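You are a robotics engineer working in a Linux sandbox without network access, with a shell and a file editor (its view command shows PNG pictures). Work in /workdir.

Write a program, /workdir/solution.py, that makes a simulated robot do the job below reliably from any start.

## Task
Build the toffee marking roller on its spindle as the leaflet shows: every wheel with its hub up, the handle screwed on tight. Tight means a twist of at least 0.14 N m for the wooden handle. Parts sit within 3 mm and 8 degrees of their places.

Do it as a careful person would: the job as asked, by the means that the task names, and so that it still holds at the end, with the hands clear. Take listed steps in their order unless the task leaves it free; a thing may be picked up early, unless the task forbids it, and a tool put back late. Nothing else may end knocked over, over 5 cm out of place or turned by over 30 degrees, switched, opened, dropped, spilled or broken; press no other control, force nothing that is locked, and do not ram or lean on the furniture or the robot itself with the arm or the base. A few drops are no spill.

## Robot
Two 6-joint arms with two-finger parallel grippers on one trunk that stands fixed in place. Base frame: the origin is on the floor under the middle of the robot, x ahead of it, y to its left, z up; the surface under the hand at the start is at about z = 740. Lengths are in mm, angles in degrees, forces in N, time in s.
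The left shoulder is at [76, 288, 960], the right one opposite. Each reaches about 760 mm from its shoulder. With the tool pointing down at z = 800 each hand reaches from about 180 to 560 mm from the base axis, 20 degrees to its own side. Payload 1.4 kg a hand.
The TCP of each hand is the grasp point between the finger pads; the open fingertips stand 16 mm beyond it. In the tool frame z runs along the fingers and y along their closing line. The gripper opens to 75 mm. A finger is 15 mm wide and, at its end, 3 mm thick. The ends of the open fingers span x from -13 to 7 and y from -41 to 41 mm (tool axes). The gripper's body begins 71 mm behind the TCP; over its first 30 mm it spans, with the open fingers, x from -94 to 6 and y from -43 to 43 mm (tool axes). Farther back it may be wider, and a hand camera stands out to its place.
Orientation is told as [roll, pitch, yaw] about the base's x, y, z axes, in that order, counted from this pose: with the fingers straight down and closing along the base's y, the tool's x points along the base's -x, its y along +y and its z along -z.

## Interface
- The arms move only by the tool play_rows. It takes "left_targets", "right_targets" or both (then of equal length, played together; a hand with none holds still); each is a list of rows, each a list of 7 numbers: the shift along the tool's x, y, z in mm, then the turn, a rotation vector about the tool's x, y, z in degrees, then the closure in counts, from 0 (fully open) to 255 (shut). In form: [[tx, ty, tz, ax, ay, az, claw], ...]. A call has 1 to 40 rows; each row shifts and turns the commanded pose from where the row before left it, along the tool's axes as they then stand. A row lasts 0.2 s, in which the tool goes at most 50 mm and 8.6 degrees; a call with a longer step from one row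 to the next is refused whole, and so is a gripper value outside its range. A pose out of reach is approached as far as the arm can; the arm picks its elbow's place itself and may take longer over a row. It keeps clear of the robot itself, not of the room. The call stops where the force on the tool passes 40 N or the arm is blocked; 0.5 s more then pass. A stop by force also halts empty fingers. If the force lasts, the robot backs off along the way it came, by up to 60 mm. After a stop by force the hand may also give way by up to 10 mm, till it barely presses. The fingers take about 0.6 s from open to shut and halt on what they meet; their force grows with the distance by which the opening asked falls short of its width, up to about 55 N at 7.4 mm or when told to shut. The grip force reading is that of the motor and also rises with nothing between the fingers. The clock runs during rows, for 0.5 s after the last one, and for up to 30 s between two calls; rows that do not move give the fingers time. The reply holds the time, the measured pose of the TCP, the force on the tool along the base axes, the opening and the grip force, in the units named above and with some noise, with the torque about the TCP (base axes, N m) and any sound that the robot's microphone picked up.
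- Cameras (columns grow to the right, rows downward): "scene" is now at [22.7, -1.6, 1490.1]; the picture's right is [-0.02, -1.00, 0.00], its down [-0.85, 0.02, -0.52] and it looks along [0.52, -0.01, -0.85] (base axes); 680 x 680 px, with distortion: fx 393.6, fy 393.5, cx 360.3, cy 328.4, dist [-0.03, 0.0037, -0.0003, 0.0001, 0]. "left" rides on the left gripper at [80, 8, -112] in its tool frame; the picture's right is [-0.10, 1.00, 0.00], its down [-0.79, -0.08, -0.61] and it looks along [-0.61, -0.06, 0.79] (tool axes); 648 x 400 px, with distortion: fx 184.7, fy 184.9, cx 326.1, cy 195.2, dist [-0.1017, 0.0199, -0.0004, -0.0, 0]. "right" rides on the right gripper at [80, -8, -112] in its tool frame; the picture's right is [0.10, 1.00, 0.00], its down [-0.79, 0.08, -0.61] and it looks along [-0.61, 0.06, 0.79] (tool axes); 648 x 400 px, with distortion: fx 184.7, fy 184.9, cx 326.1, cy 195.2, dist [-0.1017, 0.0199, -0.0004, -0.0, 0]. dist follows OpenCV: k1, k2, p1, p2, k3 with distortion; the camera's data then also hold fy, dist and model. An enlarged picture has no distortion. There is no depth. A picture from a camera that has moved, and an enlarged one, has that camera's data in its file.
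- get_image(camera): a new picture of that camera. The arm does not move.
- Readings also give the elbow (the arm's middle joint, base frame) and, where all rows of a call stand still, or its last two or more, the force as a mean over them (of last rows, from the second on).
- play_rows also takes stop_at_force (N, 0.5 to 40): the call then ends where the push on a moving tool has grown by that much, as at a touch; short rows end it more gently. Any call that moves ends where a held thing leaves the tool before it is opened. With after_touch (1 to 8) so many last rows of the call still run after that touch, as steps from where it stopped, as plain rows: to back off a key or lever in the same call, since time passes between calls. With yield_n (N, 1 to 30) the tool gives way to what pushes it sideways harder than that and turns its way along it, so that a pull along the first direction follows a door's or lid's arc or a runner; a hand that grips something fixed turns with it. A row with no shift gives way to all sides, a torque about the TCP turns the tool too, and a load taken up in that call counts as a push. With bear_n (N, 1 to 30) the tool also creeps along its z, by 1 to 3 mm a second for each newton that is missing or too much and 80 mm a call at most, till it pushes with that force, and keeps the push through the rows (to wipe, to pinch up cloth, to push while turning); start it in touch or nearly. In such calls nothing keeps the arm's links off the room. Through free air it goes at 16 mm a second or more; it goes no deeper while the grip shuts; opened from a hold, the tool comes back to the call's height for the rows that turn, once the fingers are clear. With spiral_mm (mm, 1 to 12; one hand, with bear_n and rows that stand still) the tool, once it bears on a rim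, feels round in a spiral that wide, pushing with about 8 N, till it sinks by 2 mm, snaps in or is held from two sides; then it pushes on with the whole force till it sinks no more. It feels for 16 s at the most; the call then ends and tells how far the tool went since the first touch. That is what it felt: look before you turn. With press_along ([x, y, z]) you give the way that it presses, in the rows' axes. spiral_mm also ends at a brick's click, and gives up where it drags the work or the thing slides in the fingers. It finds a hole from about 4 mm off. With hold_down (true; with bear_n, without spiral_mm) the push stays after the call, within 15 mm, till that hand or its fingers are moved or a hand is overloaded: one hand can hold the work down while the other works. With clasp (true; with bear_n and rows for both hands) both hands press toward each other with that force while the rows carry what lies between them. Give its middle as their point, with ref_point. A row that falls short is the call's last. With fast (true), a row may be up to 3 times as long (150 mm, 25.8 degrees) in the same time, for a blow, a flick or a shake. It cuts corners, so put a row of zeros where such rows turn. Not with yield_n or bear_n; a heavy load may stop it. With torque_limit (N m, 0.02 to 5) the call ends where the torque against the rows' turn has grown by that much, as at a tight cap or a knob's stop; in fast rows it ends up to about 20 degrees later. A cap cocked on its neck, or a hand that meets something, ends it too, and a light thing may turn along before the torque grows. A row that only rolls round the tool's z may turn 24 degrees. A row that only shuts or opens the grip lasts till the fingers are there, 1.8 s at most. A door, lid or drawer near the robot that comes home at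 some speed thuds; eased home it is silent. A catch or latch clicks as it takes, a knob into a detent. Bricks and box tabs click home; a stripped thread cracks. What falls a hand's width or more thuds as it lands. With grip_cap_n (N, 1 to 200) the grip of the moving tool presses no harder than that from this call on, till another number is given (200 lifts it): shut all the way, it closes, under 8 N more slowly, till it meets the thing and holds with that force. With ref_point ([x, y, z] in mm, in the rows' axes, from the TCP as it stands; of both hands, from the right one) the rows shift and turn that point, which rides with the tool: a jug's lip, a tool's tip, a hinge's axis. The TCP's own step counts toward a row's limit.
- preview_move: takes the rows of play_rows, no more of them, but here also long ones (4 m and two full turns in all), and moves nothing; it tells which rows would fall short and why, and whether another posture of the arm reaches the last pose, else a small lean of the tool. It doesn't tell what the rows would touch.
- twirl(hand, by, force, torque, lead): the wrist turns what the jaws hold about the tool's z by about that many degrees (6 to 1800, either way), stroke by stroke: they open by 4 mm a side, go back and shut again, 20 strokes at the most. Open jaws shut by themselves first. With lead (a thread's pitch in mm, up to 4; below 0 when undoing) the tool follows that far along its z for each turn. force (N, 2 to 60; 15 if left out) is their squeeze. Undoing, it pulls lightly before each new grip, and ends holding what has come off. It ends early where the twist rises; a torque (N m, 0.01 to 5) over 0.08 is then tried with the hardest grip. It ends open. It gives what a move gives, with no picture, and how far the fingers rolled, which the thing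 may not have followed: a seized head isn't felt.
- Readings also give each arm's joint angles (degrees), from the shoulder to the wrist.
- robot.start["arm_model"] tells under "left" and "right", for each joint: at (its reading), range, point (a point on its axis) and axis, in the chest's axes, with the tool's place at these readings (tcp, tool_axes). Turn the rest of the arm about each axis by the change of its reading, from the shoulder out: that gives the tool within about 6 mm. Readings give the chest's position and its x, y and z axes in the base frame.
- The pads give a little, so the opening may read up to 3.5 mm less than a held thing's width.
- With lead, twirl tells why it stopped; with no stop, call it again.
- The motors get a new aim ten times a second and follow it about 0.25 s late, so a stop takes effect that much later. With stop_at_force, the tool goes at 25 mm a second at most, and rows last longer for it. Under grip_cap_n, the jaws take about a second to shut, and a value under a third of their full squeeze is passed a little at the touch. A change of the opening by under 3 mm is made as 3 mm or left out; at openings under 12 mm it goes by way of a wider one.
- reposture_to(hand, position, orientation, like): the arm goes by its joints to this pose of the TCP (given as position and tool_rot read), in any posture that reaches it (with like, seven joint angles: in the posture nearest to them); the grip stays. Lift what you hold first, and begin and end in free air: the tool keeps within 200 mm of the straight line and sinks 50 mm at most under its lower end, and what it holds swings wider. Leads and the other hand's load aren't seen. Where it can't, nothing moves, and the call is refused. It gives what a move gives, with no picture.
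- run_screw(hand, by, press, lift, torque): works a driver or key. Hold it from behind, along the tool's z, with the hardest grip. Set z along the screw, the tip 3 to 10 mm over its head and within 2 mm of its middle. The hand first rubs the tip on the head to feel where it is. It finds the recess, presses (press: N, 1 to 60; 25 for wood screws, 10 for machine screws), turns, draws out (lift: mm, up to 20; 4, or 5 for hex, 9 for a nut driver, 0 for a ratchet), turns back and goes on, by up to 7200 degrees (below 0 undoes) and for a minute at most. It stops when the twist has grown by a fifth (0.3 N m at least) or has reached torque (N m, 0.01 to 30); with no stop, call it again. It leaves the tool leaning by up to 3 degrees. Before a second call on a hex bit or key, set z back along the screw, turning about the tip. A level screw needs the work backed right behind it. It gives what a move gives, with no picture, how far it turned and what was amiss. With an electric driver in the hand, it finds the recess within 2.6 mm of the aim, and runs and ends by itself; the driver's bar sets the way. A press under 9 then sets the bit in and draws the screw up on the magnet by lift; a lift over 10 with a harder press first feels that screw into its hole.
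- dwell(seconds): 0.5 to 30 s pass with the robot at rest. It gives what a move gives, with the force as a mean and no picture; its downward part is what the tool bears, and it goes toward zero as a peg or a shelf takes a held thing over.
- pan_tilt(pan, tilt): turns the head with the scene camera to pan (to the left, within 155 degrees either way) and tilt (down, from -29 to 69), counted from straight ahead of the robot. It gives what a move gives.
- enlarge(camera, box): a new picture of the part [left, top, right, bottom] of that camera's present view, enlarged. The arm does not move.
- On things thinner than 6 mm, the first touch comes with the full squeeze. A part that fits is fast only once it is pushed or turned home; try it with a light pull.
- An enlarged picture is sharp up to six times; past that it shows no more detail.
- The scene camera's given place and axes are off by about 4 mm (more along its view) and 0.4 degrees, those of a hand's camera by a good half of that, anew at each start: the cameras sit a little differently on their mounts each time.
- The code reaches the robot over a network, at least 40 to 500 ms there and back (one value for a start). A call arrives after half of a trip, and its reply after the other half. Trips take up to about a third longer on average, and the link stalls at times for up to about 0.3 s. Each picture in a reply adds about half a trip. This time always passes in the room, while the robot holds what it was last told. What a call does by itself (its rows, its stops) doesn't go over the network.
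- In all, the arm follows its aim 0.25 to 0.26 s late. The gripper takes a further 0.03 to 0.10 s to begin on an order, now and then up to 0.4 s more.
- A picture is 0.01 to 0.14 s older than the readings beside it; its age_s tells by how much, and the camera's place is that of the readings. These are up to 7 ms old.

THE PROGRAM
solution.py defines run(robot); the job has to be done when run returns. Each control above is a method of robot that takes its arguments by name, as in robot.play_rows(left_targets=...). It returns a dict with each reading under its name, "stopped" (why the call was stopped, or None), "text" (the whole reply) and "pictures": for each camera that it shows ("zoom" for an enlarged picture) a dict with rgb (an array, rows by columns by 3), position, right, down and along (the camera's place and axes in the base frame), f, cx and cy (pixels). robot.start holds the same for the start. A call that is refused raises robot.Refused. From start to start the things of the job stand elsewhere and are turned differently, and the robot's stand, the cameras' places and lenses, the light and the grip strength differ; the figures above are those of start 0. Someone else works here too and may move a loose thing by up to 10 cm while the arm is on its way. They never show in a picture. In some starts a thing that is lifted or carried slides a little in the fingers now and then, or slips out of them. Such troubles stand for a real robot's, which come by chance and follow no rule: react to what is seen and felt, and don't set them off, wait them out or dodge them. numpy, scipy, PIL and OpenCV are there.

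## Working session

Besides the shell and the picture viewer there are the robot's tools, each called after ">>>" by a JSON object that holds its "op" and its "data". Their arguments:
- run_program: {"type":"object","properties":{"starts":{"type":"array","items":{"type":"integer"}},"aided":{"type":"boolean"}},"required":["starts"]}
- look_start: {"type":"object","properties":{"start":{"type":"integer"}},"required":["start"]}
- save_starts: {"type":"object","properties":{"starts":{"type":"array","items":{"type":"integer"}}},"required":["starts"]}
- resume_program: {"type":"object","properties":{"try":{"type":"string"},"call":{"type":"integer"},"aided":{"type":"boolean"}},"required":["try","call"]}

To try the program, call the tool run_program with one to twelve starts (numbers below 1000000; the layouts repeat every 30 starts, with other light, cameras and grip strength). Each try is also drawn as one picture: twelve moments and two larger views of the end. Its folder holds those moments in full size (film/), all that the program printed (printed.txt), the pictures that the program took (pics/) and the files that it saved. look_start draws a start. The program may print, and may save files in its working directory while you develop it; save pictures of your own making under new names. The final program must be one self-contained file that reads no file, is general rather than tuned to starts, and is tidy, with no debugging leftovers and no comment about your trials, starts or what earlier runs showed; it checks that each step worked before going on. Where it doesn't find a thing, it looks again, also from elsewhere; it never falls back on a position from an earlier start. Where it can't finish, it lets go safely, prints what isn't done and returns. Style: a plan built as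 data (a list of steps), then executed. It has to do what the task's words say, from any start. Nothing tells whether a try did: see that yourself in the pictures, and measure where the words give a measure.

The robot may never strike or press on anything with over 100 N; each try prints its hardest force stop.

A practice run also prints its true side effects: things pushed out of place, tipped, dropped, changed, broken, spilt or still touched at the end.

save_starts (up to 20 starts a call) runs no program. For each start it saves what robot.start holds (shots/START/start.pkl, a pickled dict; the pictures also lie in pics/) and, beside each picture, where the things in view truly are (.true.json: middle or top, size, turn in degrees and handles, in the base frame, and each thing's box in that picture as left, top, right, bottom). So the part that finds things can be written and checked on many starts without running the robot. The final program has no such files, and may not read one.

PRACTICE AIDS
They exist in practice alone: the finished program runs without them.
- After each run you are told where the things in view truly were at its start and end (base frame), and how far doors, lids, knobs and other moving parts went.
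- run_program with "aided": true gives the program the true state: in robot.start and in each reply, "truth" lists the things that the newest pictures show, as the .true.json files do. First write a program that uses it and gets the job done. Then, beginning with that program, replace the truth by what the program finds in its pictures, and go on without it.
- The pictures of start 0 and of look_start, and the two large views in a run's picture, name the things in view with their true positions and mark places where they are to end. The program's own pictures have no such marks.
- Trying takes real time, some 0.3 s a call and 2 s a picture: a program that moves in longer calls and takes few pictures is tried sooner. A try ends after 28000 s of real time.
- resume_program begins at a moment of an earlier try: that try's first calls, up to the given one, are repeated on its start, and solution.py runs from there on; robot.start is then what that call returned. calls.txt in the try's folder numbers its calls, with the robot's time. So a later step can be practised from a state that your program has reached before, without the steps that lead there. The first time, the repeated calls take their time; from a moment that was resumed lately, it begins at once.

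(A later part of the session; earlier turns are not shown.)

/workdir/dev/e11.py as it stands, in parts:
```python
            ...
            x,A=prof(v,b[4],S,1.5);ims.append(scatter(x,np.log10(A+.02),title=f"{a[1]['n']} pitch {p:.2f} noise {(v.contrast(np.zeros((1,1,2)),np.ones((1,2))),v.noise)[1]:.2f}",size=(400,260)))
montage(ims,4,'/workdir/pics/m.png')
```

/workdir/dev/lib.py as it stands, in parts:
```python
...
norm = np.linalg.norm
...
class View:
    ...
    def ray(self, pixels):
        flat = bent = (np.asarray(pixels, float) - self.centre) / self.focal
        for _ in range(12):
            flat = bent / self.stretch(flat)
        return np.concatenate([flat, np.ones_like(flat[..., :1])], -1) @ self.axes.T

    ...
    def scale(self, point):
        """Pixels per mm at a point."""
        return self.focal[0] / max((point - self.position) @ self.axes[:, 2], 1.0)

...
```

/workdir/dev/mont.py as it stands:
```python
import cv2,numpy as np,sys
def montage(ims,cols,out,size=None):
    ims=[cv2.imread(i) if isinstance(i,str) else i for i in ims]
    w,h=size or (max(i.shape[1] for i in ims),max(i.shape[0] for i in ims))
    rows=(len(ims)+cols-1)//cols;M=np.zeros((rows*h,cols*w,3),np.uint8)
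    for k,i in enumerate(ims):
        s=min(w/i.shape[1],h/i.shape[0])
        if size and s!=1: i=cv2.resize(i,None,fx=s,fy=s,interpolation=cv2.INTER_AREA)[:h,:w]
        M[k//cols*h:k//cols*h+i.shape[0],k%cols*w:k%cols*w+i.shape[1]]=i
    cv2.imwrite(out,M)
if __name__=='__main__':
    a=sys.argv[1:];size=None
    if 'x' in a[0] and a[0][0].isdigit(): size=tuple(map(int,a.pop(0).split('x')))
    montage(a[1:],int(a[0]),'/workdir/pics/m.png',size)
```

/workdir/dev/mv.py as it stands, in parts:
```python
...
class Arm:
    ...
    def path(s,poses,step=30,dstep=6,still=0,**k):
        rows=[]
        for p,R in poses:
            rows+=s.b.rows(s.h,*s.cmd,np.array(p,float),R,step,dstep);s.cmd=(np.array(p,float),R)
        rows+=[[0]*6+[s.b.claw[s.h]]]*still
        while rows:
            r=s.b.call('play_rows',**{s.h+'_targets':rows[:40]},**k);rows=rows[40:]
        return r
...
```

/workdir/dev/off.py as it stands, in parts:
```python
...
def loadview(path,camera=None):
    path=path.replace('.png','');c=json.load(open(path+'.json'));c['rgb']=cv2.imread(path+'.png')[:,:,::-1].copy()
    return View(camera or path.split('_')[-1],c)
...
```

>>> {"op": "run_program", "data": {"starts": [304,305,306,307,308,309,310,311,312,313,314,326]}}

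```text
start 304: the program ran to its end; ended at 1067 s after 628 calls; force stops 0; side effects: none; picture: runs/033_start304/film.png
truly, at the start (base frame, mm): brass marking wheel middle [552.0, 246.0, 747.0], turned 74.0 degrees; long red spacer middle [368.0, -324.0, 753.0], turned 99.0 degrees; brass marking wheel middle [440.0, 254.0, 747.0], turned 17.0 degrees; short blue spacer middle [393.0, -241.0, 747.0], turned 77.0 degrees; brass marking wheel middle [505.0, -179.0, 747.0], turned 108.0 degrees; short blue spacer middle [308.0, -299.0, 747.0], turned 81.0 degrees; brass marking wheel middle [543.0, 61.0, 747.0], turned 64.0 degrees; long red spacer middle [560.0, -353.0, 753.0], turned -45.0 degrees; brass marking wheel middle [345.0, -9.0, 747.0], turned 157.0 degrees; steel collar middle [418.0, -41.0, 745.0], turned -16.0 degrees; wooden handle middle [415.0, -145.0, 752.0], turned -40.0 degrees
truly, at the end (base frame, mm): brass marking wheel middle [530.0, -50.0, 937.0], turned 31.0 degrees; long red spacer middle [530.0, -50.0, 957.0], turned 169.0 degrees; brass marking wheel middle [530.0, -50.0, 909.0], turned -12.0 degrees; short blue spacer middle [530.0, -50.0, 895.0], turned 103.0 degrees; brass marking wheel middle [530.0, -50.0, 977.0], turned 142.0 degrees; short blue spacer middle [530.0, -50.0, 923.0], turned 170.0 degrees; brass marking wheel middle [530.0, -50.0, 881.0], turned 97.0 degrees; long red spacer middle [530.0, -50.0, 861.0], turned -31.0 degrees; brass marking wheel middle [530.0, -50.0, 841.0], turned 133.0 degrees; steel collar middle [530.0, -50.0, 989.0], turned -45.0 degrees; wooden handle middle [530.0, -50.0, 1037.0], turned -110.0 degrees
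The roller is built.

start 305: the program ran to its end; ended at 1106 s after 633 calls; force stops 0; side effects: none; picture: runs/033_start305/film.png
truly, at the start (base frame, mm): brass marking wheel middle [440.0, 264.0, 747.0], turned -28.0 degrees; long red spacer middle [373.0, -125.0, 753.0], turned 27.0 degrees; brass marking wheel middle [288.0, 210.0, 747.0], turned -42.0 degrees; short blue spacer middle [547.0, -32.0, 747.0], turned -40.0 degrees; brass marking wheel middle [574.0, -150.0, 747.0], turned 115.0 degrees; short blue spacer middle [288.0, -325.0, 747.0], turned -81.0 degrees; brass marking wheel middle [465.0, -108.0, 747.0], turned -36.0 degrees; long red spacer middle [247.0, -72.0, 753.0], turned 90.0 degrees; brass marking wheel middle [431.0, 149.0, 747.0], turned 139.0 degrees; steel collar middle [343.0, 37.0, 745.0], turned -55.0 degrees; wooden handle middle [266.0, 40.0, 752.0], turned 71.0 degrees; roller spindle middle [430.0, 0.0, 881.0], turned -90.0 degrees
truly, at the end (base frame, mm): brass marking wheel middle [430.0, 0.0, 841.0], turned -75.0 degrees; long red spacer middle [430.0, 0.0, 861.0], turned 38.0 degrees; brass marking wheel middle [430.0, 0.0, 977.0], turned -5.0 degrees; short blue spacer middle [430.0, 0.0, 923.0], turned 2.0 degrees; brass marking wheel middle [430.0, 0.0, 909.0], turned 145.0 degrees; brass marking wheel middle [430.0, 0.0, 881.0], turned -29.0 degrees; long red spacer middle [430.0, 0.0, 957.0], turned 38.0 degrees; brass marking wheel middle [430.0, 0.0, 937.0], turned 141.0 degrees; steel collar middle [430.0, 0.0, 989.0], turned -74.0 degrees; wooden handle middle [430.0, 0.0, 1037.0], turned -175.0 degrees
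Trouble: the short blue spacer is no longer where it was
The roller is built.

start 306: the program ran to its end; ended at 1012 s after 687 calls; force stops 0; side effects: none; picture: runs/033_start306/film.png
truly, at the start (base frame, mm): brass marking wheel middle [534.0, 95.0, 747.0], turned 157.0 degrees; long red spacer middle [616.0, -261.0, 753.0], turned 115.0 degrees; brass marking wheel middle [468.0, 291.0, 747.0], turned -159.0 degrees; short blue spacer middle [504.0, -247.0, 747.0], turned 57.0 degrees; brass marking wheel middle [423.0, 0.0, 747.0], turned 133.0 degrees; short blue spacer middle [671.0, 13.0, 747.0], turned -31.0 degrees; brass marking wheel middle [640.0, 111.0, 747.0], turned 6.0 degrees; long red spacer middle [597.0, -131.0, 753.0], turned 145.0 degrees; brass marking wheel middle [507.0, 185.0, 747.0], turned -15.0 degrees; steel collar middle [433.0, -255.0, 745.0], turned -113.0 degrees; wooden handle middle [365.0, -184.0, 752.0], turned -97.0 degrees; roller spindle middle [530.0, -50.0, 881.0], turned -90.0 degrees
truly, at the end (base frame, mm): brass marking wheel middle [530.0, -50.0, 909.0], turned 135.0 degrees; long red spacer middle [530.0, -50.0, 861.0], turned 134.0 degrees; brass marking wheel middle [530.0, -50.0, 881.0], turned 165.0 degrees; short blue spacer middle [530.0, -50.0, 895.0], turned -9.0 degrees; brass marking wheel middle [530.0, -50.0, 841.0], turned 121.0 degrees; short blue spacer middle [530.0, -50.0, 923.0], turned -45.0 degrees; brass marking wheel middle [530.0, -50.0, 977.0], turned -34.0 degrees; long red spacer middle [530.0, -50.0, 957.0], turned 110.0 degrees; brass marking wheel middle [530.0, -50.0, 937.0], turned -20.0 degrees; steel collar middle [530.0, -50.0, 989.0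], turned -61.0 degrees; wooden handle middle [530.0, -50.0, 1037.0], turned -108.0 degrees
Trouble: the short blue spacer is no longer where it was
Trouble: the left arm cannot go straight there
Trouble: the left arm cannot go straight there
The roller is built.

start 307: the program ran to its end; ended at 1079 s after 685 calls; force stops 0; side effects: none; picture: runs/033_start307/film.png
truly, at the start (base frame, mm): brass marking wheel middle [460.0, 107.0, 747.0], turned 29.0 degrees; long red spacer middle [608.0, -81.0, 753.0], turned 27.0 degrees; brass marking wheel middle [414.0, 283.0, 747.0], turned 91.0 degrees; short blue spacer middle [377.0, 176.0, 747.0], turned -121.0 degrees; brass marking wheel middle [534.0, -164.0, 747.0], turned 113.0 degrees; short blue spacer middle [547.0, -276.0, 747.0], turned -73.0 degrees; brass marking wheel middle [623.0, 25.0, 747.0], turned 10.0 degrees; long red spacer middle [465.0, -173.0, 753.0], turned -75.0 degrees; brass marking wheel middle [408.0, -16.0, 747.0], turned 44.0 degrees; steel collar middle [464.0, -319.0, 745.0], turned 152.0 degrees; wooden handle middle [579.0, -359.0, 752.0], turned 73.0 degrees; roller spindle middle [530.0, -50.0, 881.0], turned -90.0 degrees
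truly, at the end (base frame, mm): brass marking wheel middle [530.0, -50.0, 909.0], turned 12.0 degrees; long red spacer middle [530.0, -50.0, 957.0], turned 60.0 degrees; brass marking wheel middle [530.0, -50.0, 937.0], turned 55.0 degrees; short blue spacer middle [530.0, -50.0, 923.0], turned -155.0 degrees; brass marking wheel middle [530.0, -50.0, 881.0], turned 129.0 degrees; brass marking wheel middle [530.0, -50.0, 977.0], turned 19.0 degrees; long red spacer middle [530.0, -50.0, 861.0], turned -71.0 degrees; brass marking wheel middle [530.0, -50.0, 841.0], turned 25.0 degrees; steel collar middle [530.0, -50.0, 989.0], turned 178.0 degrees; wooden handle middle [530.0, -50.0, 1037.0], turned -110.0 degrees
The roller is built.

start 308: the program ran to its end; ended at 1185 s after 663 calls; force stops 0; side effects: none; picture: runs/033_start308/film.png
truly, at the start (base frame, mm): brass marking wheel middle [493.0, 276.0, 747.0], turned -149.0 degrees; long red spacer middle [390.0, -131.0, 753.0], turned -79.0 degrees; brass marking wheel middle [387.0, 140.0, 747.0], turned -140.0 degrees; short blue spacer middle [505.0, -167.0, 747.0], turned -134.0 degrees; brass marking wheel middle [580.0, -100.0, 747.0], turned 174.0 degrees; short blue spacer middle [556.0, 47.0, 747.0], turned 46.0 degrees; brass marking wheel middle [344.0, 267.0, 747.0], turned 160.0 degrees; long red spacer middle [431.0, -47.0, 753.0], turned -103.0 degrees; brass marking wheel middle [322.0, 27.0, 747.0], turned -87.0 degrees; steel collar middle [509.0, 174.0, 745.0], turned 72.0 degrees; wooden handle middle [375.0, -227.0, 752.0], turned -163.0 degrees; roller spindle middle [480.0, 50.0, 881.0], turned -90.0 degrees
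truly, at the end (base frame, mm): brass marking wheel middle [480.0, 50.0, 937.0], turned -165.0 degrees; long red spacer middle [480.0, 50.0, 861.0], turned -65.0 degrees; brass marking wheel middle [480.0, 50.0, 909.0], turned -178.0 degrees; short blue spacer middle [480.0, 50.0, 923.0], turned -90.0 degrees; brass marking wheel middle [480.0, 50.0, 881.0], turned -178.0 degrees; short blue spacer middle [480.0, 50.0, 895.0], turned 34.0 degrees; brass marking wheel middle [480.0, 50.0, 977.0], turned -178.0 degrees; long red spacer middle [480.0, 50.0, 957.0], turned -101.0 degrees; brass marking wheel middle [480.0, 50.0, 841.0], turned -70.0 degrees; steel collar middle [480.0, 50.0, 989.0], turned 54.0 degrees; wooden handle middle [480.0, 50.0, 1037.0], turned -98.0 degrees
Trouble: stopped in row 31 (left hand): the held thing left the tool; the commanded pose is now the measured one
Trouble: the marking wheel is no longer where it was
The roller is built.

start 309: the program ran to its end; ended at 1021 s after 659 calls; force stops 0; side effects: none; picture: runs/033_start309/film.png
truly, at the start (base frame, mm): brass marking wheel middle [493.0, 219.0, 747.0], turned 150.0 degrees; long red spacer middle [463.0, 52.0, 753.0], turned 104.0 degrees; brass marking wheel middle [419.0, 323.0, 747.0], turned -12.0 degrees; short blue spacer middle [501.0, -186.0, 747.0], turned -51.0 degrees; brass marking wheel middle [395.0, 119.0, 747.0], turned -5.0 degrees; short blue spacer middle [205.0, 2.0, 747.0], turned 163.0 degrees; brass marking wheel middle [503.0, -71.0, 747.0], turned -40.0 degrees; long red spacer middle [284.0, -12.0, 753.0], turned -164.0 degrees; brass marking wheel middle [253.0, 237.0, 747.0], turned -124.0 degrees; steel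 collar middle [279.0, -203.0, 745.0], turned 74.0 degrees; wooden handle middle [559.0, -262.0, 752.0], turned 168.0 degrees; roller spindle middle [380.0, 0.0, 881.0], turned -90.0 degrees
truly, at the end (base frame, mm): brass marking wheel middle [380.0, 0.0, 881.0], turned 107.0 degrees; long red spacer middle [380.0, 0.0, 957.0], turned 164.0 degrees; brass marking wheel middle [381.0, 0.0, 841.0], turned -77.0 degrees; brass marking wheel middle [380.0, 0.0, 937.0], turned -43.0 degrees; short blue spacer middle [380.0, 0.0, 923.0], turned 79.0 degrees; brass marking wheel middle [380.0, 0.0, 909.0], turned -20.0 degrees; long red spacer middle [380.0, 0.0, 861.0], turned -165.0 degrees; brass marking wheel middle [380.0, 0.0, 977.0], turned -175.0 degrees; steel collar middle [380.0, 0.0, 989.0], turned 101.0 degrees; wooden handle middle [380.0, 0.0, 1037.0], turned -91.0 degrees
The roller is built.

start 310: the program ran to its end; ended at 1054 s after 666 calls; force stops 0; side effects: none; picture: runs/033_start310/film.png
truly, at the start (base frame, mm): brass marking wheel middle [575.0, 86.0, 747.0], turned -159.0 degrees; long red spacer middle [425.0, -330.0, 753.0], turned 27.0 degrees; brass marking wheel middle [290.0, -131.0, 747.0], turned 12.0 degrees; short blue spacer middle [374.0, -339.0, 747.0], turned -127.0 degrees; brass marking wheel middle [390.0, 97.0, 747.0], turned -42.0 degrees; short blue spacer middle [537.0, -310.0, 747.0], turned -45.0 degrees; brass marking wheel middle [586.0, 216.0, 747.0], turned 71.0 degrees; long red spacer middle [487.0, -82.0, 753.0], turned 83.0 degrees; brass marking wheel middle [319.0, 196.0, 747.0], turned 75.0 degrees; steel collar middle [437.0, -112.0, 745.0], turned -88.0 degrees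; wooden handle middle [391.0, -200.0, 752.0], turned -137.0 degrees; roller spindle middle [480.0, 0.0, 881.0], turned -90.0 degrees
truly, at the end (base frame, mm): brass marking wheel middle [480.0, 0.0, 909.0], turned -147.0 degrees; long red spacer middle [480.0, 0.0, 861.0], turned 46.0 degrees; brass marking wheel middle [480.0, 0.0, 937.0], turned 33.0 degrees; short blue spacer middle [480.0, 0.0, 923.0], turned -39.0 degrees; brass marking wheel middle [480.0, 0.0, 841.0], turned -62.0 degrees; short blue spacer middle [480.0, 0.0, 895.0], turned -40.0 degrees; brass marking wheel middle [480.0, 0.0, 881.0], turned 32.0 degrees; long red spacer middle [480.0, 0.0, 957.0], turned 33.0 degrees; brass marking wheel middle [480.0, 0.0, 977.0], turned 44.0 degrees; steel collar middle [480.0, 0.0, 989.0], turned -130.0 degrees; wooden handle middle [480.0, 0.0, 1037.0], turned -101.0 degrees
The roller is built.

start 311: the program ran to its end; ended at 1000 s after 623 calls; force stops 0; side effects: none; picture: runs/033_start311/film.png
truly, at the start (base frame, mm): brass marking wheel middle [335.0, -115.0, 747.0], turned 65.0 degrees; long red spacer middle [598.0, -81.0, 753.0], turned -157.0 degrees; brass marking wheel middle [382.0, 136.0, 747.0], turned 64.0 degrees; short blue spacer middle [553.0, -13.0, 747.0], turned -165.0 degrees; brass marking wheel middle [554.0, 204.0, 747.0], turned 105.0 degrees; short blue spacer middle [295.0, -230.0, 747.0], turned -118.0 degrees; brass marking wheel middle [315.0, 281.0, 747.0], turned -72.0 degrees; long red spacer middle [547.0, 74.0, 753.0], turned -57.0 degrees; brass marking wheel middle [321.0, 25.0, 747.0], turned -136.0 degrees; steel collar middle [685.0, -95.0, 745.0], turned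 -88.0 degrees; wooden handle middle [238.0, 138.0, 752.0], turned 135.0 degrees; roller spindle middle [430.0, 0.0, 881.0], turned -90.0 degrees
truly, at the end (base frame, mm): brass marking wheel middle [430.0, 0.0, 937.0], turned 73.0 degrees; long red spacer middle [430.0, 0.0, 861.0], turned -145.0 degrees; brass marking wheel middle [430.0, 0.0, 909.0], turned 51.0 degrees; short blue spacer middle [430.0, 0.0, 895.0], turned -124.0 degrees; brass marking wheel middle [430.0, 0.0, 841.0], turned 66.0 degrees; short blue spacer middle [430.0, 0.0, 923.0], turned -160.0 degrees; brass marking wheel middle [430.0, 0.0, 977.0], turned -126.0 degrees; long red spacer middle [430.0, 0.0, 957.0], turned -70.0 degrees; brass marking wheel middle [430.0, 0.0, 881.0], turned -145.0 degrees; steel collar middle [430.0, 0.0, 989.0], turned -94.0 degrees; wooden handle middle [430.0, 0.0, 1037.0], turned -98.0 degrees
The roller is built.

start 312: the program ran to its end; ended at 956 s after 628 calls; force stops 0; side effects: none; picture: runs/033_start312/film.png
truly, at the start (base frame, mm): brass marking wheel middle [646.0, 49.0, 747.0], turned 15.0 degrees; long red spacer middle [607.0, -236.0, 753.0], turned 83.0 degrees; brass marking wheel middle [363.0, 146.0, 747.0], turned 58.0 degrees; brass marking wheel middle [553.0, 162.0, 747.0], turned 29.0 degrees; short blue spacer middle [492.0, 85.0, 747.0], turned -86.0 degrees; brass marking wheel middle [521.0, 294.0, 747.0], turned 160.0 degrees; long red spacer middle [343.0, -87.0, 753.0], turned 101.0 degrees; brass marking wheel middle [414.0, -98.0, 747.0], turned 122.0 degrees; steel collar middle [591.0, -186.0, 745.0], turned -21.0 degrees; wooden handle middle [511.0, -173.0, 752.0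], turned 86.0 degrees; roller spindle middle [530.0, -50.0, 881.0], turned -90.0 degrees
truly, at the end (base frame, mm): brass marking wheel middle [530.0, -50.0, 977.0], turned 0.0 degrees; long red spacer middle [530.0, -50.0, 957.0], turned 30.0 degrees; brass marking wheel middle [530.0, -50.0, 841.0], turned 27.0 degrees; brass marking wheel middle [530.0, -50.0, 937.0], turned -2.0 degrees; short blue spacer middle [530.0, -50.0, 895.0], turned -104.0 degrees; brass marking wheel middle [530.0, -50.0, 909.0], turned 121.0 degrees; long red spacer middle [530.0, -50.0, 861.0], turned 99.0 degrees; brass marking wheel middle [530.0, -50.0, 881.0], turned 122.0 degrees; steel collar middle [530.0, -50.0, 989.0], turned 10.0 degrees; wooden handle middle [530.0, -50.0, 1037.0], turned -108.0 degrees
The roller is built.

start 313: the program ran to its end; ended at 997 s after 654 calls; force stops 0; side effects: none; picture: runs/033_start313/film.png
truly, at the start (base frame, mm): brass marking wheel middle [536.0, 169.0, 747.0], turned 120.0 degrees; long red spacer middle [409.0, -55.0, 753.0], turned 36.0 degrees; brass marking wheel middle [551.0, 338.0, 747.0], turned -81.0 degrees; short blue spacer middle [563.0, -31.0, 747.0], turned 65.0 degrees; brass marking wheel middle [317.0, 40.0, 747.0], turned 43.0 degrees; short blue spacer middle [501.0, -63.0, 747.0], turned 135.0 degrees; brass marking wheel middle [606.0, 52.0, 747.0], turned -141.0 degrees; long red spacer middle [320.0, -249.0, 753.0], turned 150.0 degrees; brass marking wheel middle [368.0, 412.0, 747.0], turned 93.0 degrees; steel collar middle [461.0, -212.0, 745.0], turned 12.0 degrees; wooden handle middle [576.0, -147.0, 752.0], turned -31.0 degrees; roller spindle middle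 [480.0, 50.0, 881.0], turned -90.0 degrees
truly, at the end (base frame, mm): brass marking wheel middle [480.0, 50.0, 881.0], turned 111.0 degrees; long red spacer middle [480.0, 50.0, 861.0], turned 31.0 degrees; brass marking wheel middle [480.0, 50.0, 909.0], turned -116.0 degrees; short blue spacer middle [480.0, 50.0, 923.0], turned 46.0 degrees; brass marking wheel middle [480.0, 50.0, 841.0], turned 34.0 degrees; brass marking wheel middle [480.0, 50.0, 977.0], turned -104.0 degrees; long red spacer middle [480.0, 50.0, 957.0], turned 119.0 degrees; brass marking wheel middle [480.0, 50.0, 937.0], turned 11.0 degrees; steel collar middle [480.0, 50.0, 989.0], turned 37.0 degrees; wooden handle middle [480.0, 50.0, 1037.0], turned -169.0 degrees
The roller is built.

start 314: the program ran to its end; ended at 1054 s after 651 calls; force stops 0; side effects: none; picture: runs/033_start314/film.png
truly, at the start (base frame, mm): brass marking wheel middle [261.0, -75.0, 747.0], turned 17.0 degrees; long red spacer middle [390.0, -92.0, 753.0], turned -139.0 degrees; brass marking wheel middle [399.0, 202.0, 747.0], turned 88.0 degrees; short blue spacer middle [347.0, -189.0, 747.0], turned 137.0 degrees; brass marking wheel middle [452.0, 118.0, 747.0], turned -110.0 degrees; short blue spacer middle [457.0, -142.0, 747.0], turned -80.0 degrees; brass marking wheel middle [314.0, 132.0, 747.0], turned -161.0 degrees; long red spacer middle [223.0, -189.0, 753.0], turned -57.0 degrees; brass marking wheel middle [294.0, 231.0, 747.0], turned -143.0 degrees; steel collar middle [459.0, -238.0, 745.0], turned -22.0 degrees; wooden handle middle [488.0, -26.0, 752.0], turned -50.0 degrees; roller spindle middle [380.0, 0.0, 881.0], turned -90.0 degrees
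truly, at the end (base frame, mm): brass marking wheel middle [380.0, 0.0, 937.0], turned 60.0 degrees; brass marking wheel middle [380.0, 0.0, 909.0], turned 75.0 degrees; short blue spacer middle [380.0, 0.0, 923.0], turned 112.0 degrees; brass marking wheel middle [380.0, 0.0, 881.0], turned -165.0 degrees; brass marking wheel middle [380.0, 0.0, 841.0], turned -155.0 degrees; long red spacer middle [380.0, 0.0, 957.0], turned 48.0 degrees; brass marking wheel middle [380.0, 0.0, 977.0], turned -114.0 degrees; steel collar middle [380.0, 0.0, 989.0], turned 10.0 degrees; wooden handle middle [380.0, 0.0, 1037.0], turned -94.0 degrees
Trouble: stopped in row 4 (right hand): the held thing left the tool; the commanded pose is now the measured one
The roller is built.

start 326: the program ran to its end; ended at 965 s after 595 calls; force stops 0; side effects: none; picture: runs/033_start326/film.png
truly, at the start (base frame, mm): brass marking wheel middle [537.0, -88.0, 747.0], turned -86.0 degrees; long red spacer middle [426.0, -290.0, 753.0], turned -68.0 degrees; brass marking wheel middle [464.0, 217.0, 747.0], turned -113.0 degrees; short blue spacer middle [576.0, 4.0, 747.0], turned 34.0 degrees; brass marking wheel middle [559.0, 115.0, 747.0], turned 157.0 degrees; short blue spacer middle [499.0, -180.0, 747.0], turned 61.0 degrees; brass marking wheel middle [356.0, 26.0, 747.0], turned 101.0 degrees; long red spacer middle [656.0, -175.0, 753.0], turned -104.0 degrees; brass marking wheel middle [474.0, 313.0, 747.0], turned 176.0 degrees; steel collar middle [418.0, -195.0, 745.0], turned 130.0 degrees; wooden handle middle [521.0, -261.0, 752.0], turned 122.0 degrees; roller spindle middle [480.0, 0.0, 881.0], turned -90.0 degrees
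truly, at the end (base frame, mm): brass marking wheel middle [480.0, 0.0, 977.0], turned -74.0 degrees; long red spacer middle [480.0, 0.0, 861.0], turned -37.0 degrees; brass marking wheel middle [480.0, 0.0, 881.0], turned -145.0 degrees; short blue spacer middle [480.0, 0.0, 923.0], turned 94.0 degrees; brass marking wheel middle [480.0, 0.0, 937.0], turned 142.0 degrees; short blue spacer middle [480.0, 0.0, 895.0], turned 70.0 degrees; brass marking wheel middle [480.0, 0.0, 841.0], turned 107.0 degrees; long red spacer middle [480.0, 0.0, 957.0], turned -66.0 degrees; brass marking wheel middle [480.0, 0.0, 909.0], turned 142.0 degrees; steel collar middle [480.0, 0.0, 989.0], turned 149.0 degrees; wooden handle middle [480.0, 0.0, 1037.0], turned -99.0 degrees
The roller is built.
```

```bash
cd /workdir/dev; cat > q3.py <<'E'
from off import *
import sys
ims=[]
for s in sys.argv[2:]:
    run=f'/workdir/runs/{sys.argv[1]}_start{s}'
    best=[]
    for f in sorted(glob.glob(run+'/pics/*.png'))[3:]:
        if not os.path.exists(f[:-4]+'.json'): continue
        c=json.load(open(f[:-4]+'.json'))
        if 800<c['position'][2]<1100: best.append((f,c))
    print(s,len(best),[os.path.basename(b[0]) for b in best[-2:]])
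    ims.append(best)
E
python3 q3.py 033 308 314; ls ../runs/033_start308/film; grep -n "" ../runs/033_start308/calls.txt | sed -n 1,3p; python3 -c "
import cv2;print(cv2.imread('/workdir/runs/033_start308/film/'+sorted(__import__('os').listdir('/workdir/runs/033_start308/film'))[-1]).shape)"
```

```text
308 97 ['611_zoom.png', '722_zoom.png']
314 99 ['699_zoom.png', '708_zoom.png']
00_0s.png
01_41s.png
02_74s.png
03_128s.png
04_183s.png
05_286s.png
06_400s.png
07_586s.png
08_685s.png
09_847s.png
10_995s.png
11_1185s.png
1:1 0.9 s reposture_to
2:2 5.0 s play_rows
3:3 6.0 s reposture_to
(400, 640, 3)
```

View /workdir/runs/033_start308/film.png

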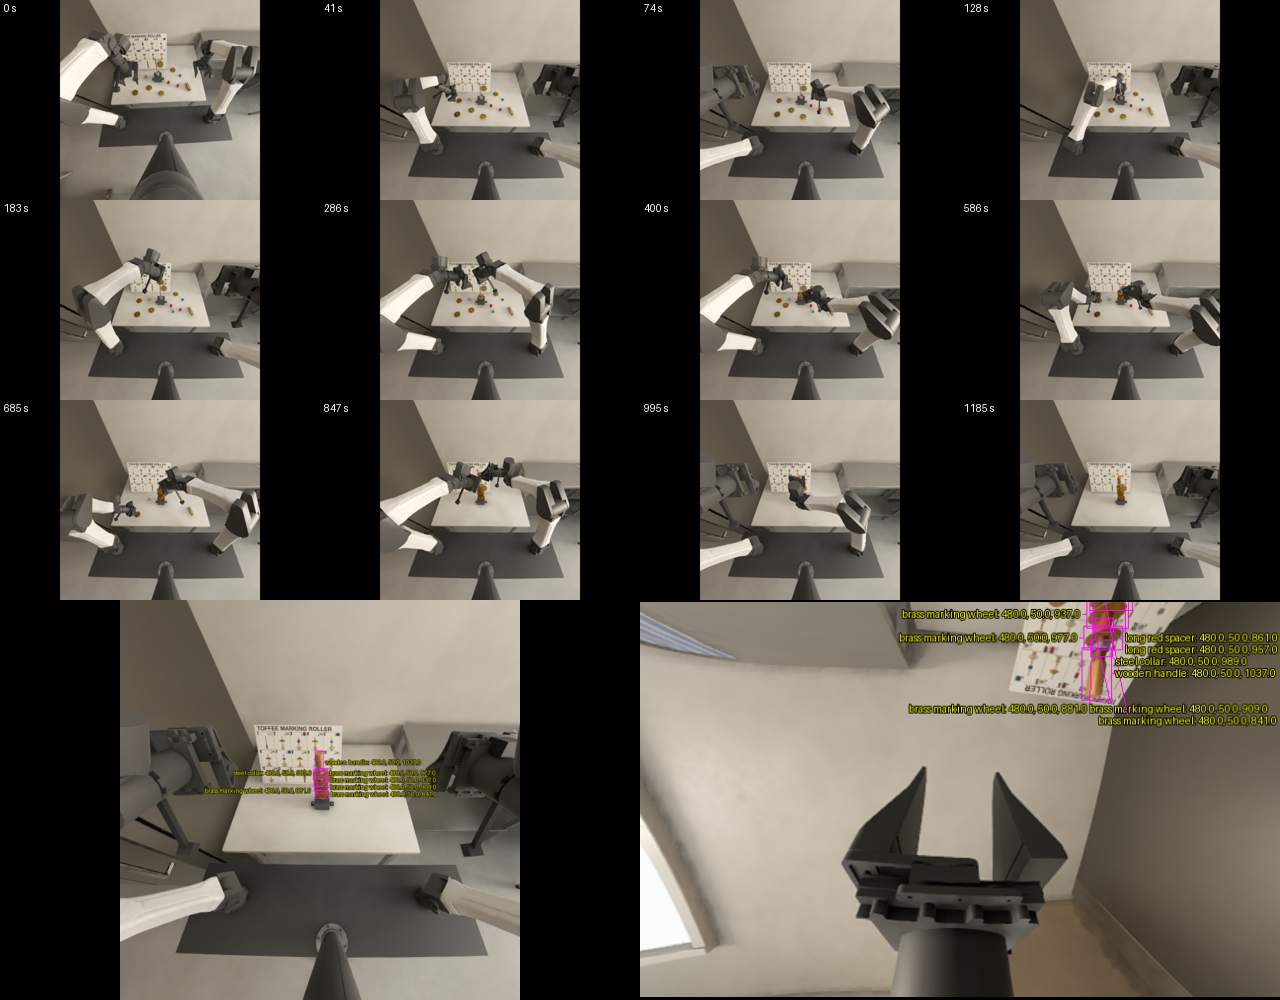

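```bash
cd /workdir/dev; cat > q3.py <<'E'
from off import *
import sys
ST={304:(530,-50),305:(430,0),306:(530,-50),307:(530,-50),308:(480,50),309:(380,0),310:(480,0),311:(430,0),312:(530,-50),313:(480,50),314:(380,0),326:(480,0)}
ims=[]
for s,xy in ST.items():
    run=f'/workdir/runs/033_start{s}';got={}
    files=sorted(glob.glob(run+'/pics/*_zoom.png'))
    for f in files:
        c=json.load(open(f[:-4]+'.json'))
        if not 800<c['position'][2]<1150: continue
        v=loadview(f,'x');r=v.ray((v.size-1)/2);t=(np.array(xy)-v.position[:2])@r[:2]/(r[:2]@r[:2]);p=v.position+t*r
        if norm(p[:2]-xy)<25 and t>0 and v.size[1]/v.scale(p)<130: got[f]=p[2]
    row=[]
    for z in (841,881,909,937,977):
        c=[f for f in got if abs(got[f]-z)<9];row.append(c[-1] if c else None)
    row.append(list(got)[-1])
    for f in row:
        im=cv2.imread(f)[::-1,::-1].copy() if f else np.zeros((400,648,3),np.uint8)
        cv2.putText(im,str(s),(8,50),0,1.6,(0,255,255),3);ims.append(im)
montage(ims,6,'/workdir/pics/m.png',(250,154))
E
python3 q3.py
```

```text
(no output)
```

View /workdir/pics/m.png

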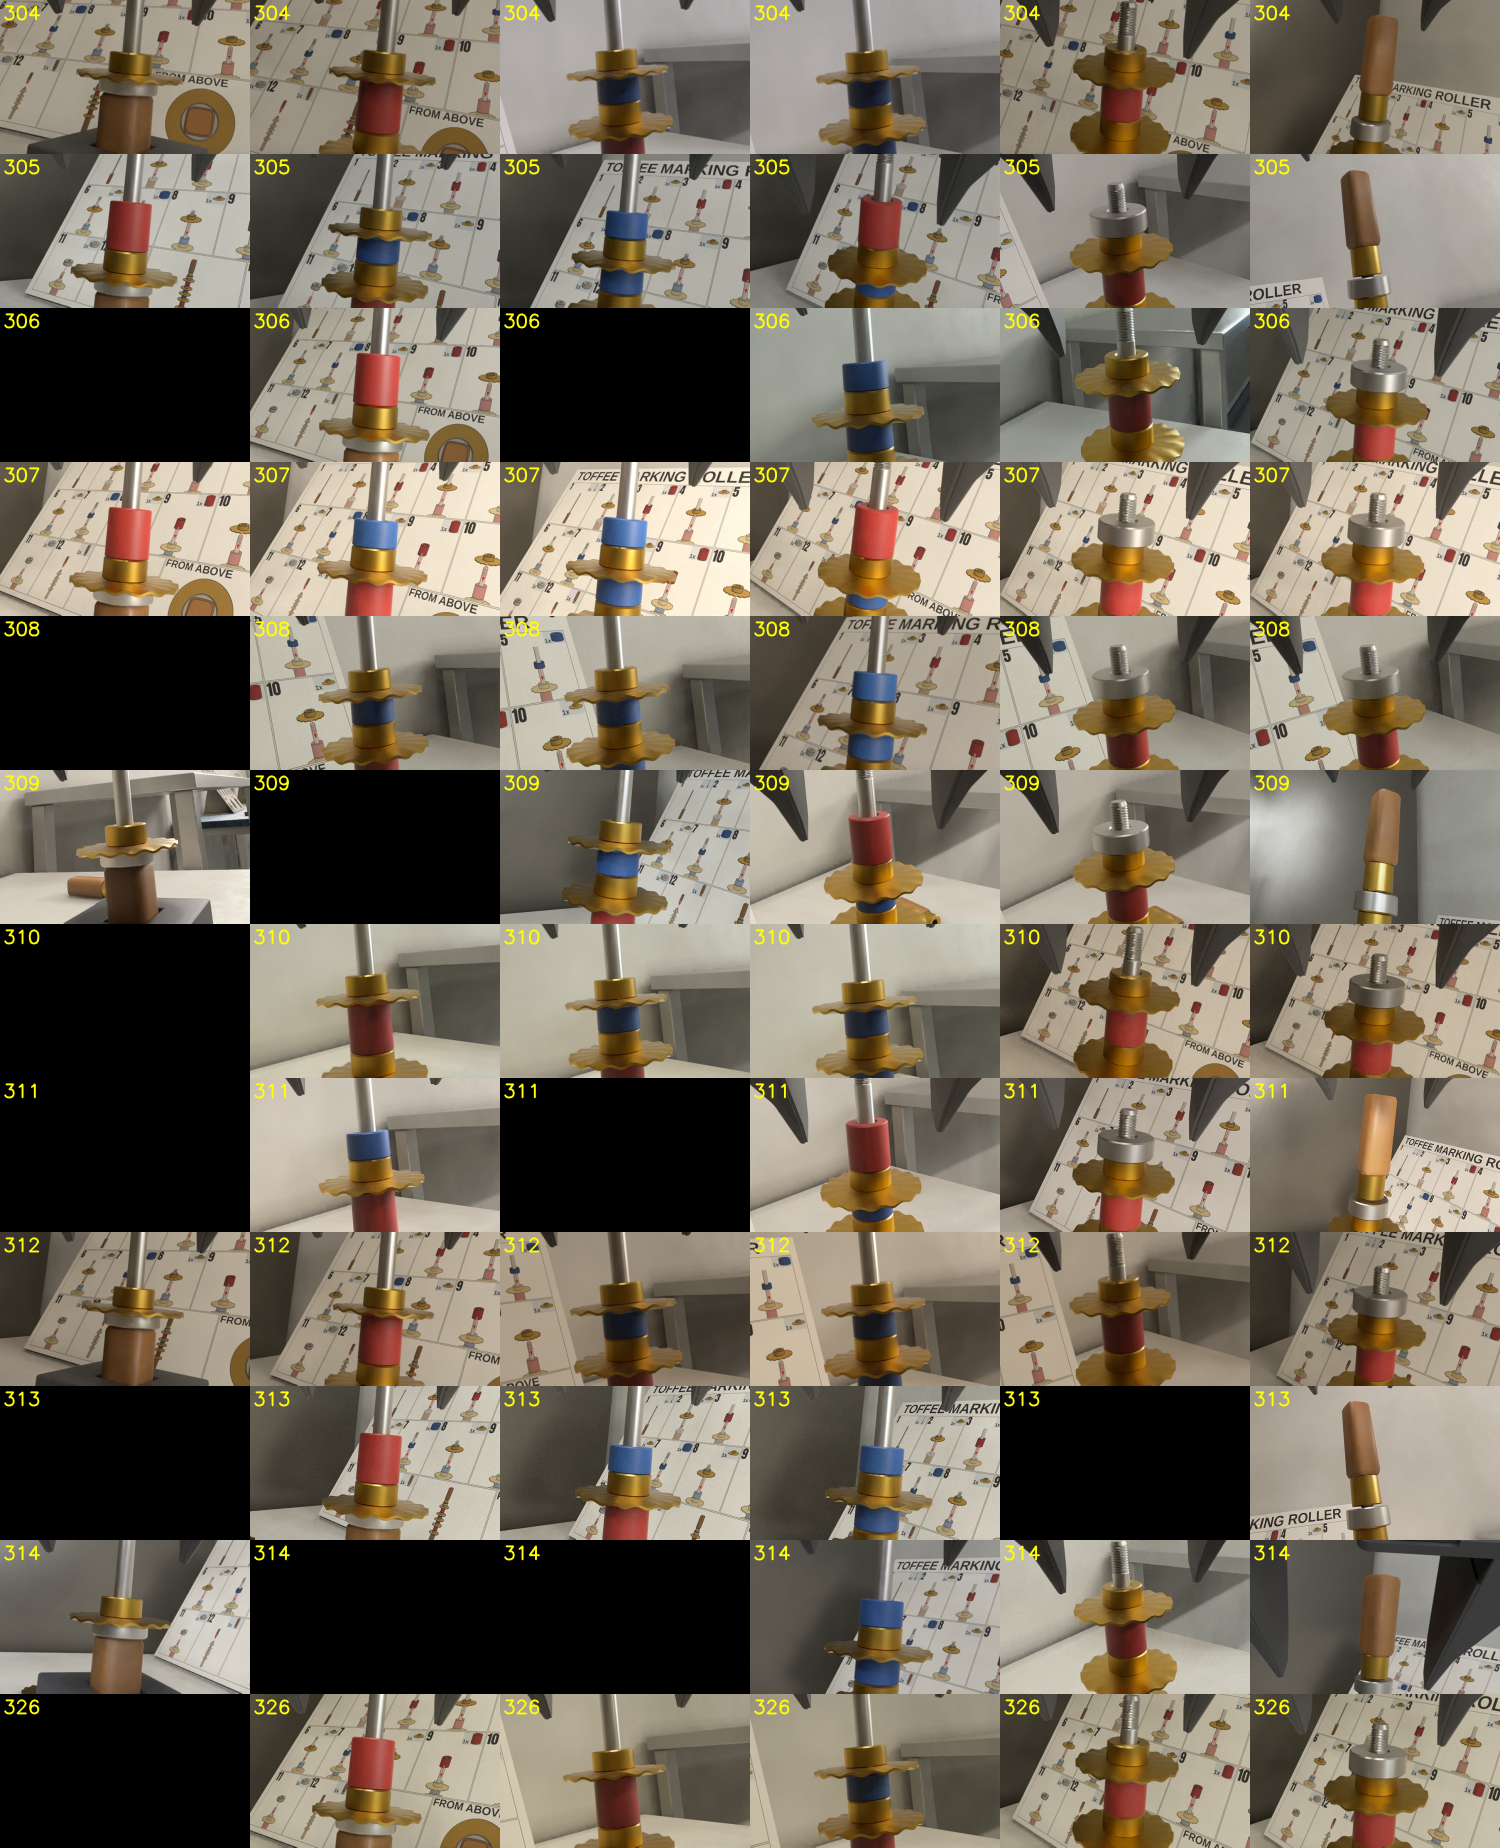

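```bash
cd /workdir/dev; cat > q4.py <<'E'
from off import *
ims=[]
for s in (305,306,308,314):
    files=sorted(glob.glob(f'/workdir/runs/033_start{s}/pics/*_zoom.png'))
    head=[json.load(open(f[:-4]+'.json'))['position'][2]>1400 for f in files]
    for i in range(12,len(files)-1):
        if head[i] and not head[i-1]:
            print(s,[os.path.basename(f) for f in files[i-2:i+2]])
            for f in files[i-2:i+2]:
                im=cv2.imread(f);cv2.putText(im,f'{s} {os.path.basename(f)[:3]}',(8,50),0,1.4,(0,255,255),3);ims.append(im)
montage(ims,4,'/workdir/pics/m.png',(330,210))
E
python3 q4.py
```

```text
305 ['225_zoom.png', '229_zoom.png', '235_zoom.png', '236_zoom.png']
306 ['212_zoom.png', '216_zoom.png', '222_zoom.png', '223_zoom.png']
308 ['216_zoom.png', '220_zoom.png', '226_zoom.png', '227_zoom.png']
314 ['528_zoom.png', '536_zoom.png', '550_zoom.png', '551_zoom.png']
```

View /workdir/pics/m.png

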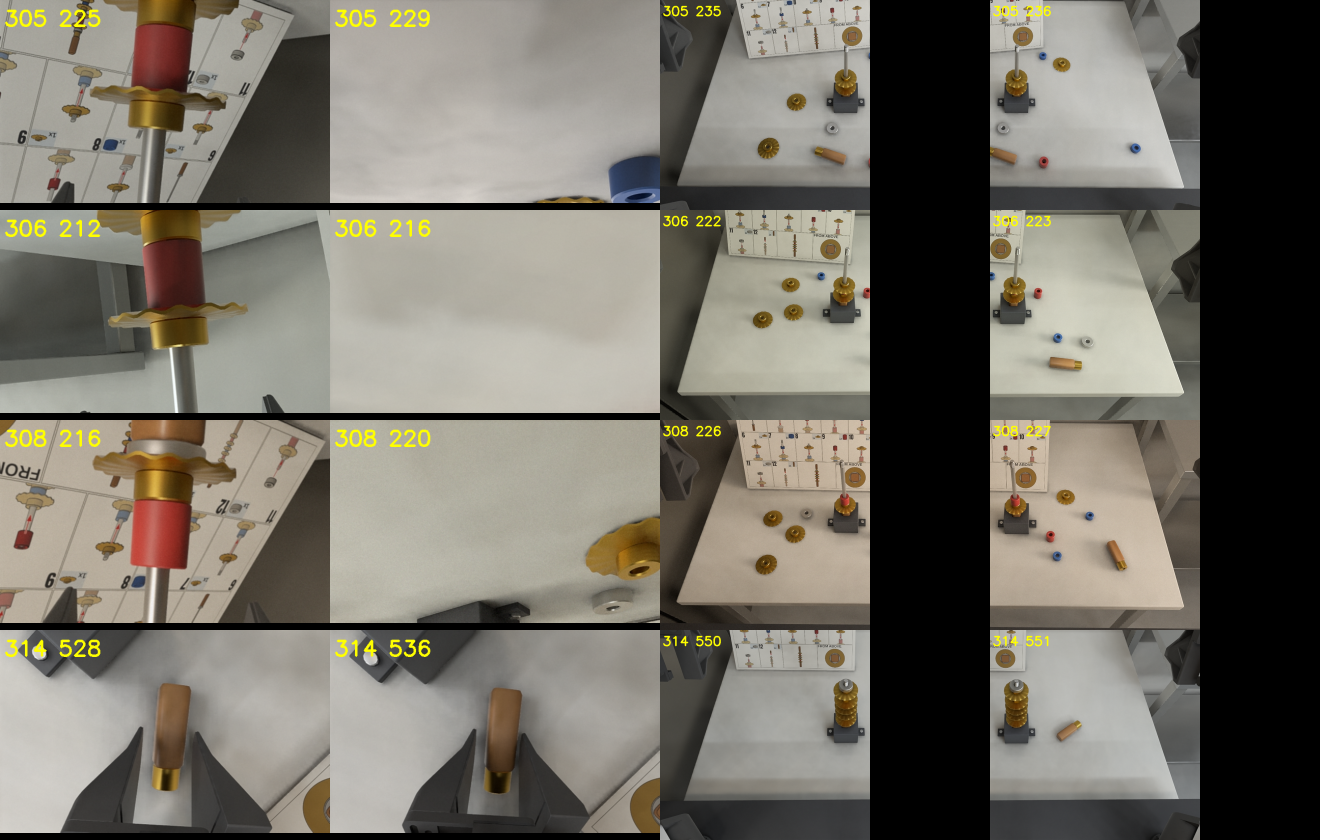

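```bash
cd /workdir; cmp solution.py runs/033_start304/solution.py && echo "same as tested"; grep -nE "#|\"\"\"" solution.py | grep -iE "\b(start|starts|run|runs|trial|trials|debug|earlier|tuned|todo)\b"; grep -nE "print\(|open\(|pickle|truth|sleep" solution.py; python3 -m pyflakes solution.py 2>/dev/null
```

```text
same as tested
196:        """Strength of edges across the normals at the pixels (points by trials by 2)."""
1054:        """Runs through commanded joint angles; raises Trouble where it does not get to their end."""
2076:        """Puts a part on the spindle, going on from wherever an earlier attempt has left it."""
2153:    """Runs a skill and tells whether it worked."""
2157:        print("Trouble:", trouble)
2179:    print("Not done: " + "; ".join(undone) if undone else "The roller is built.")
```

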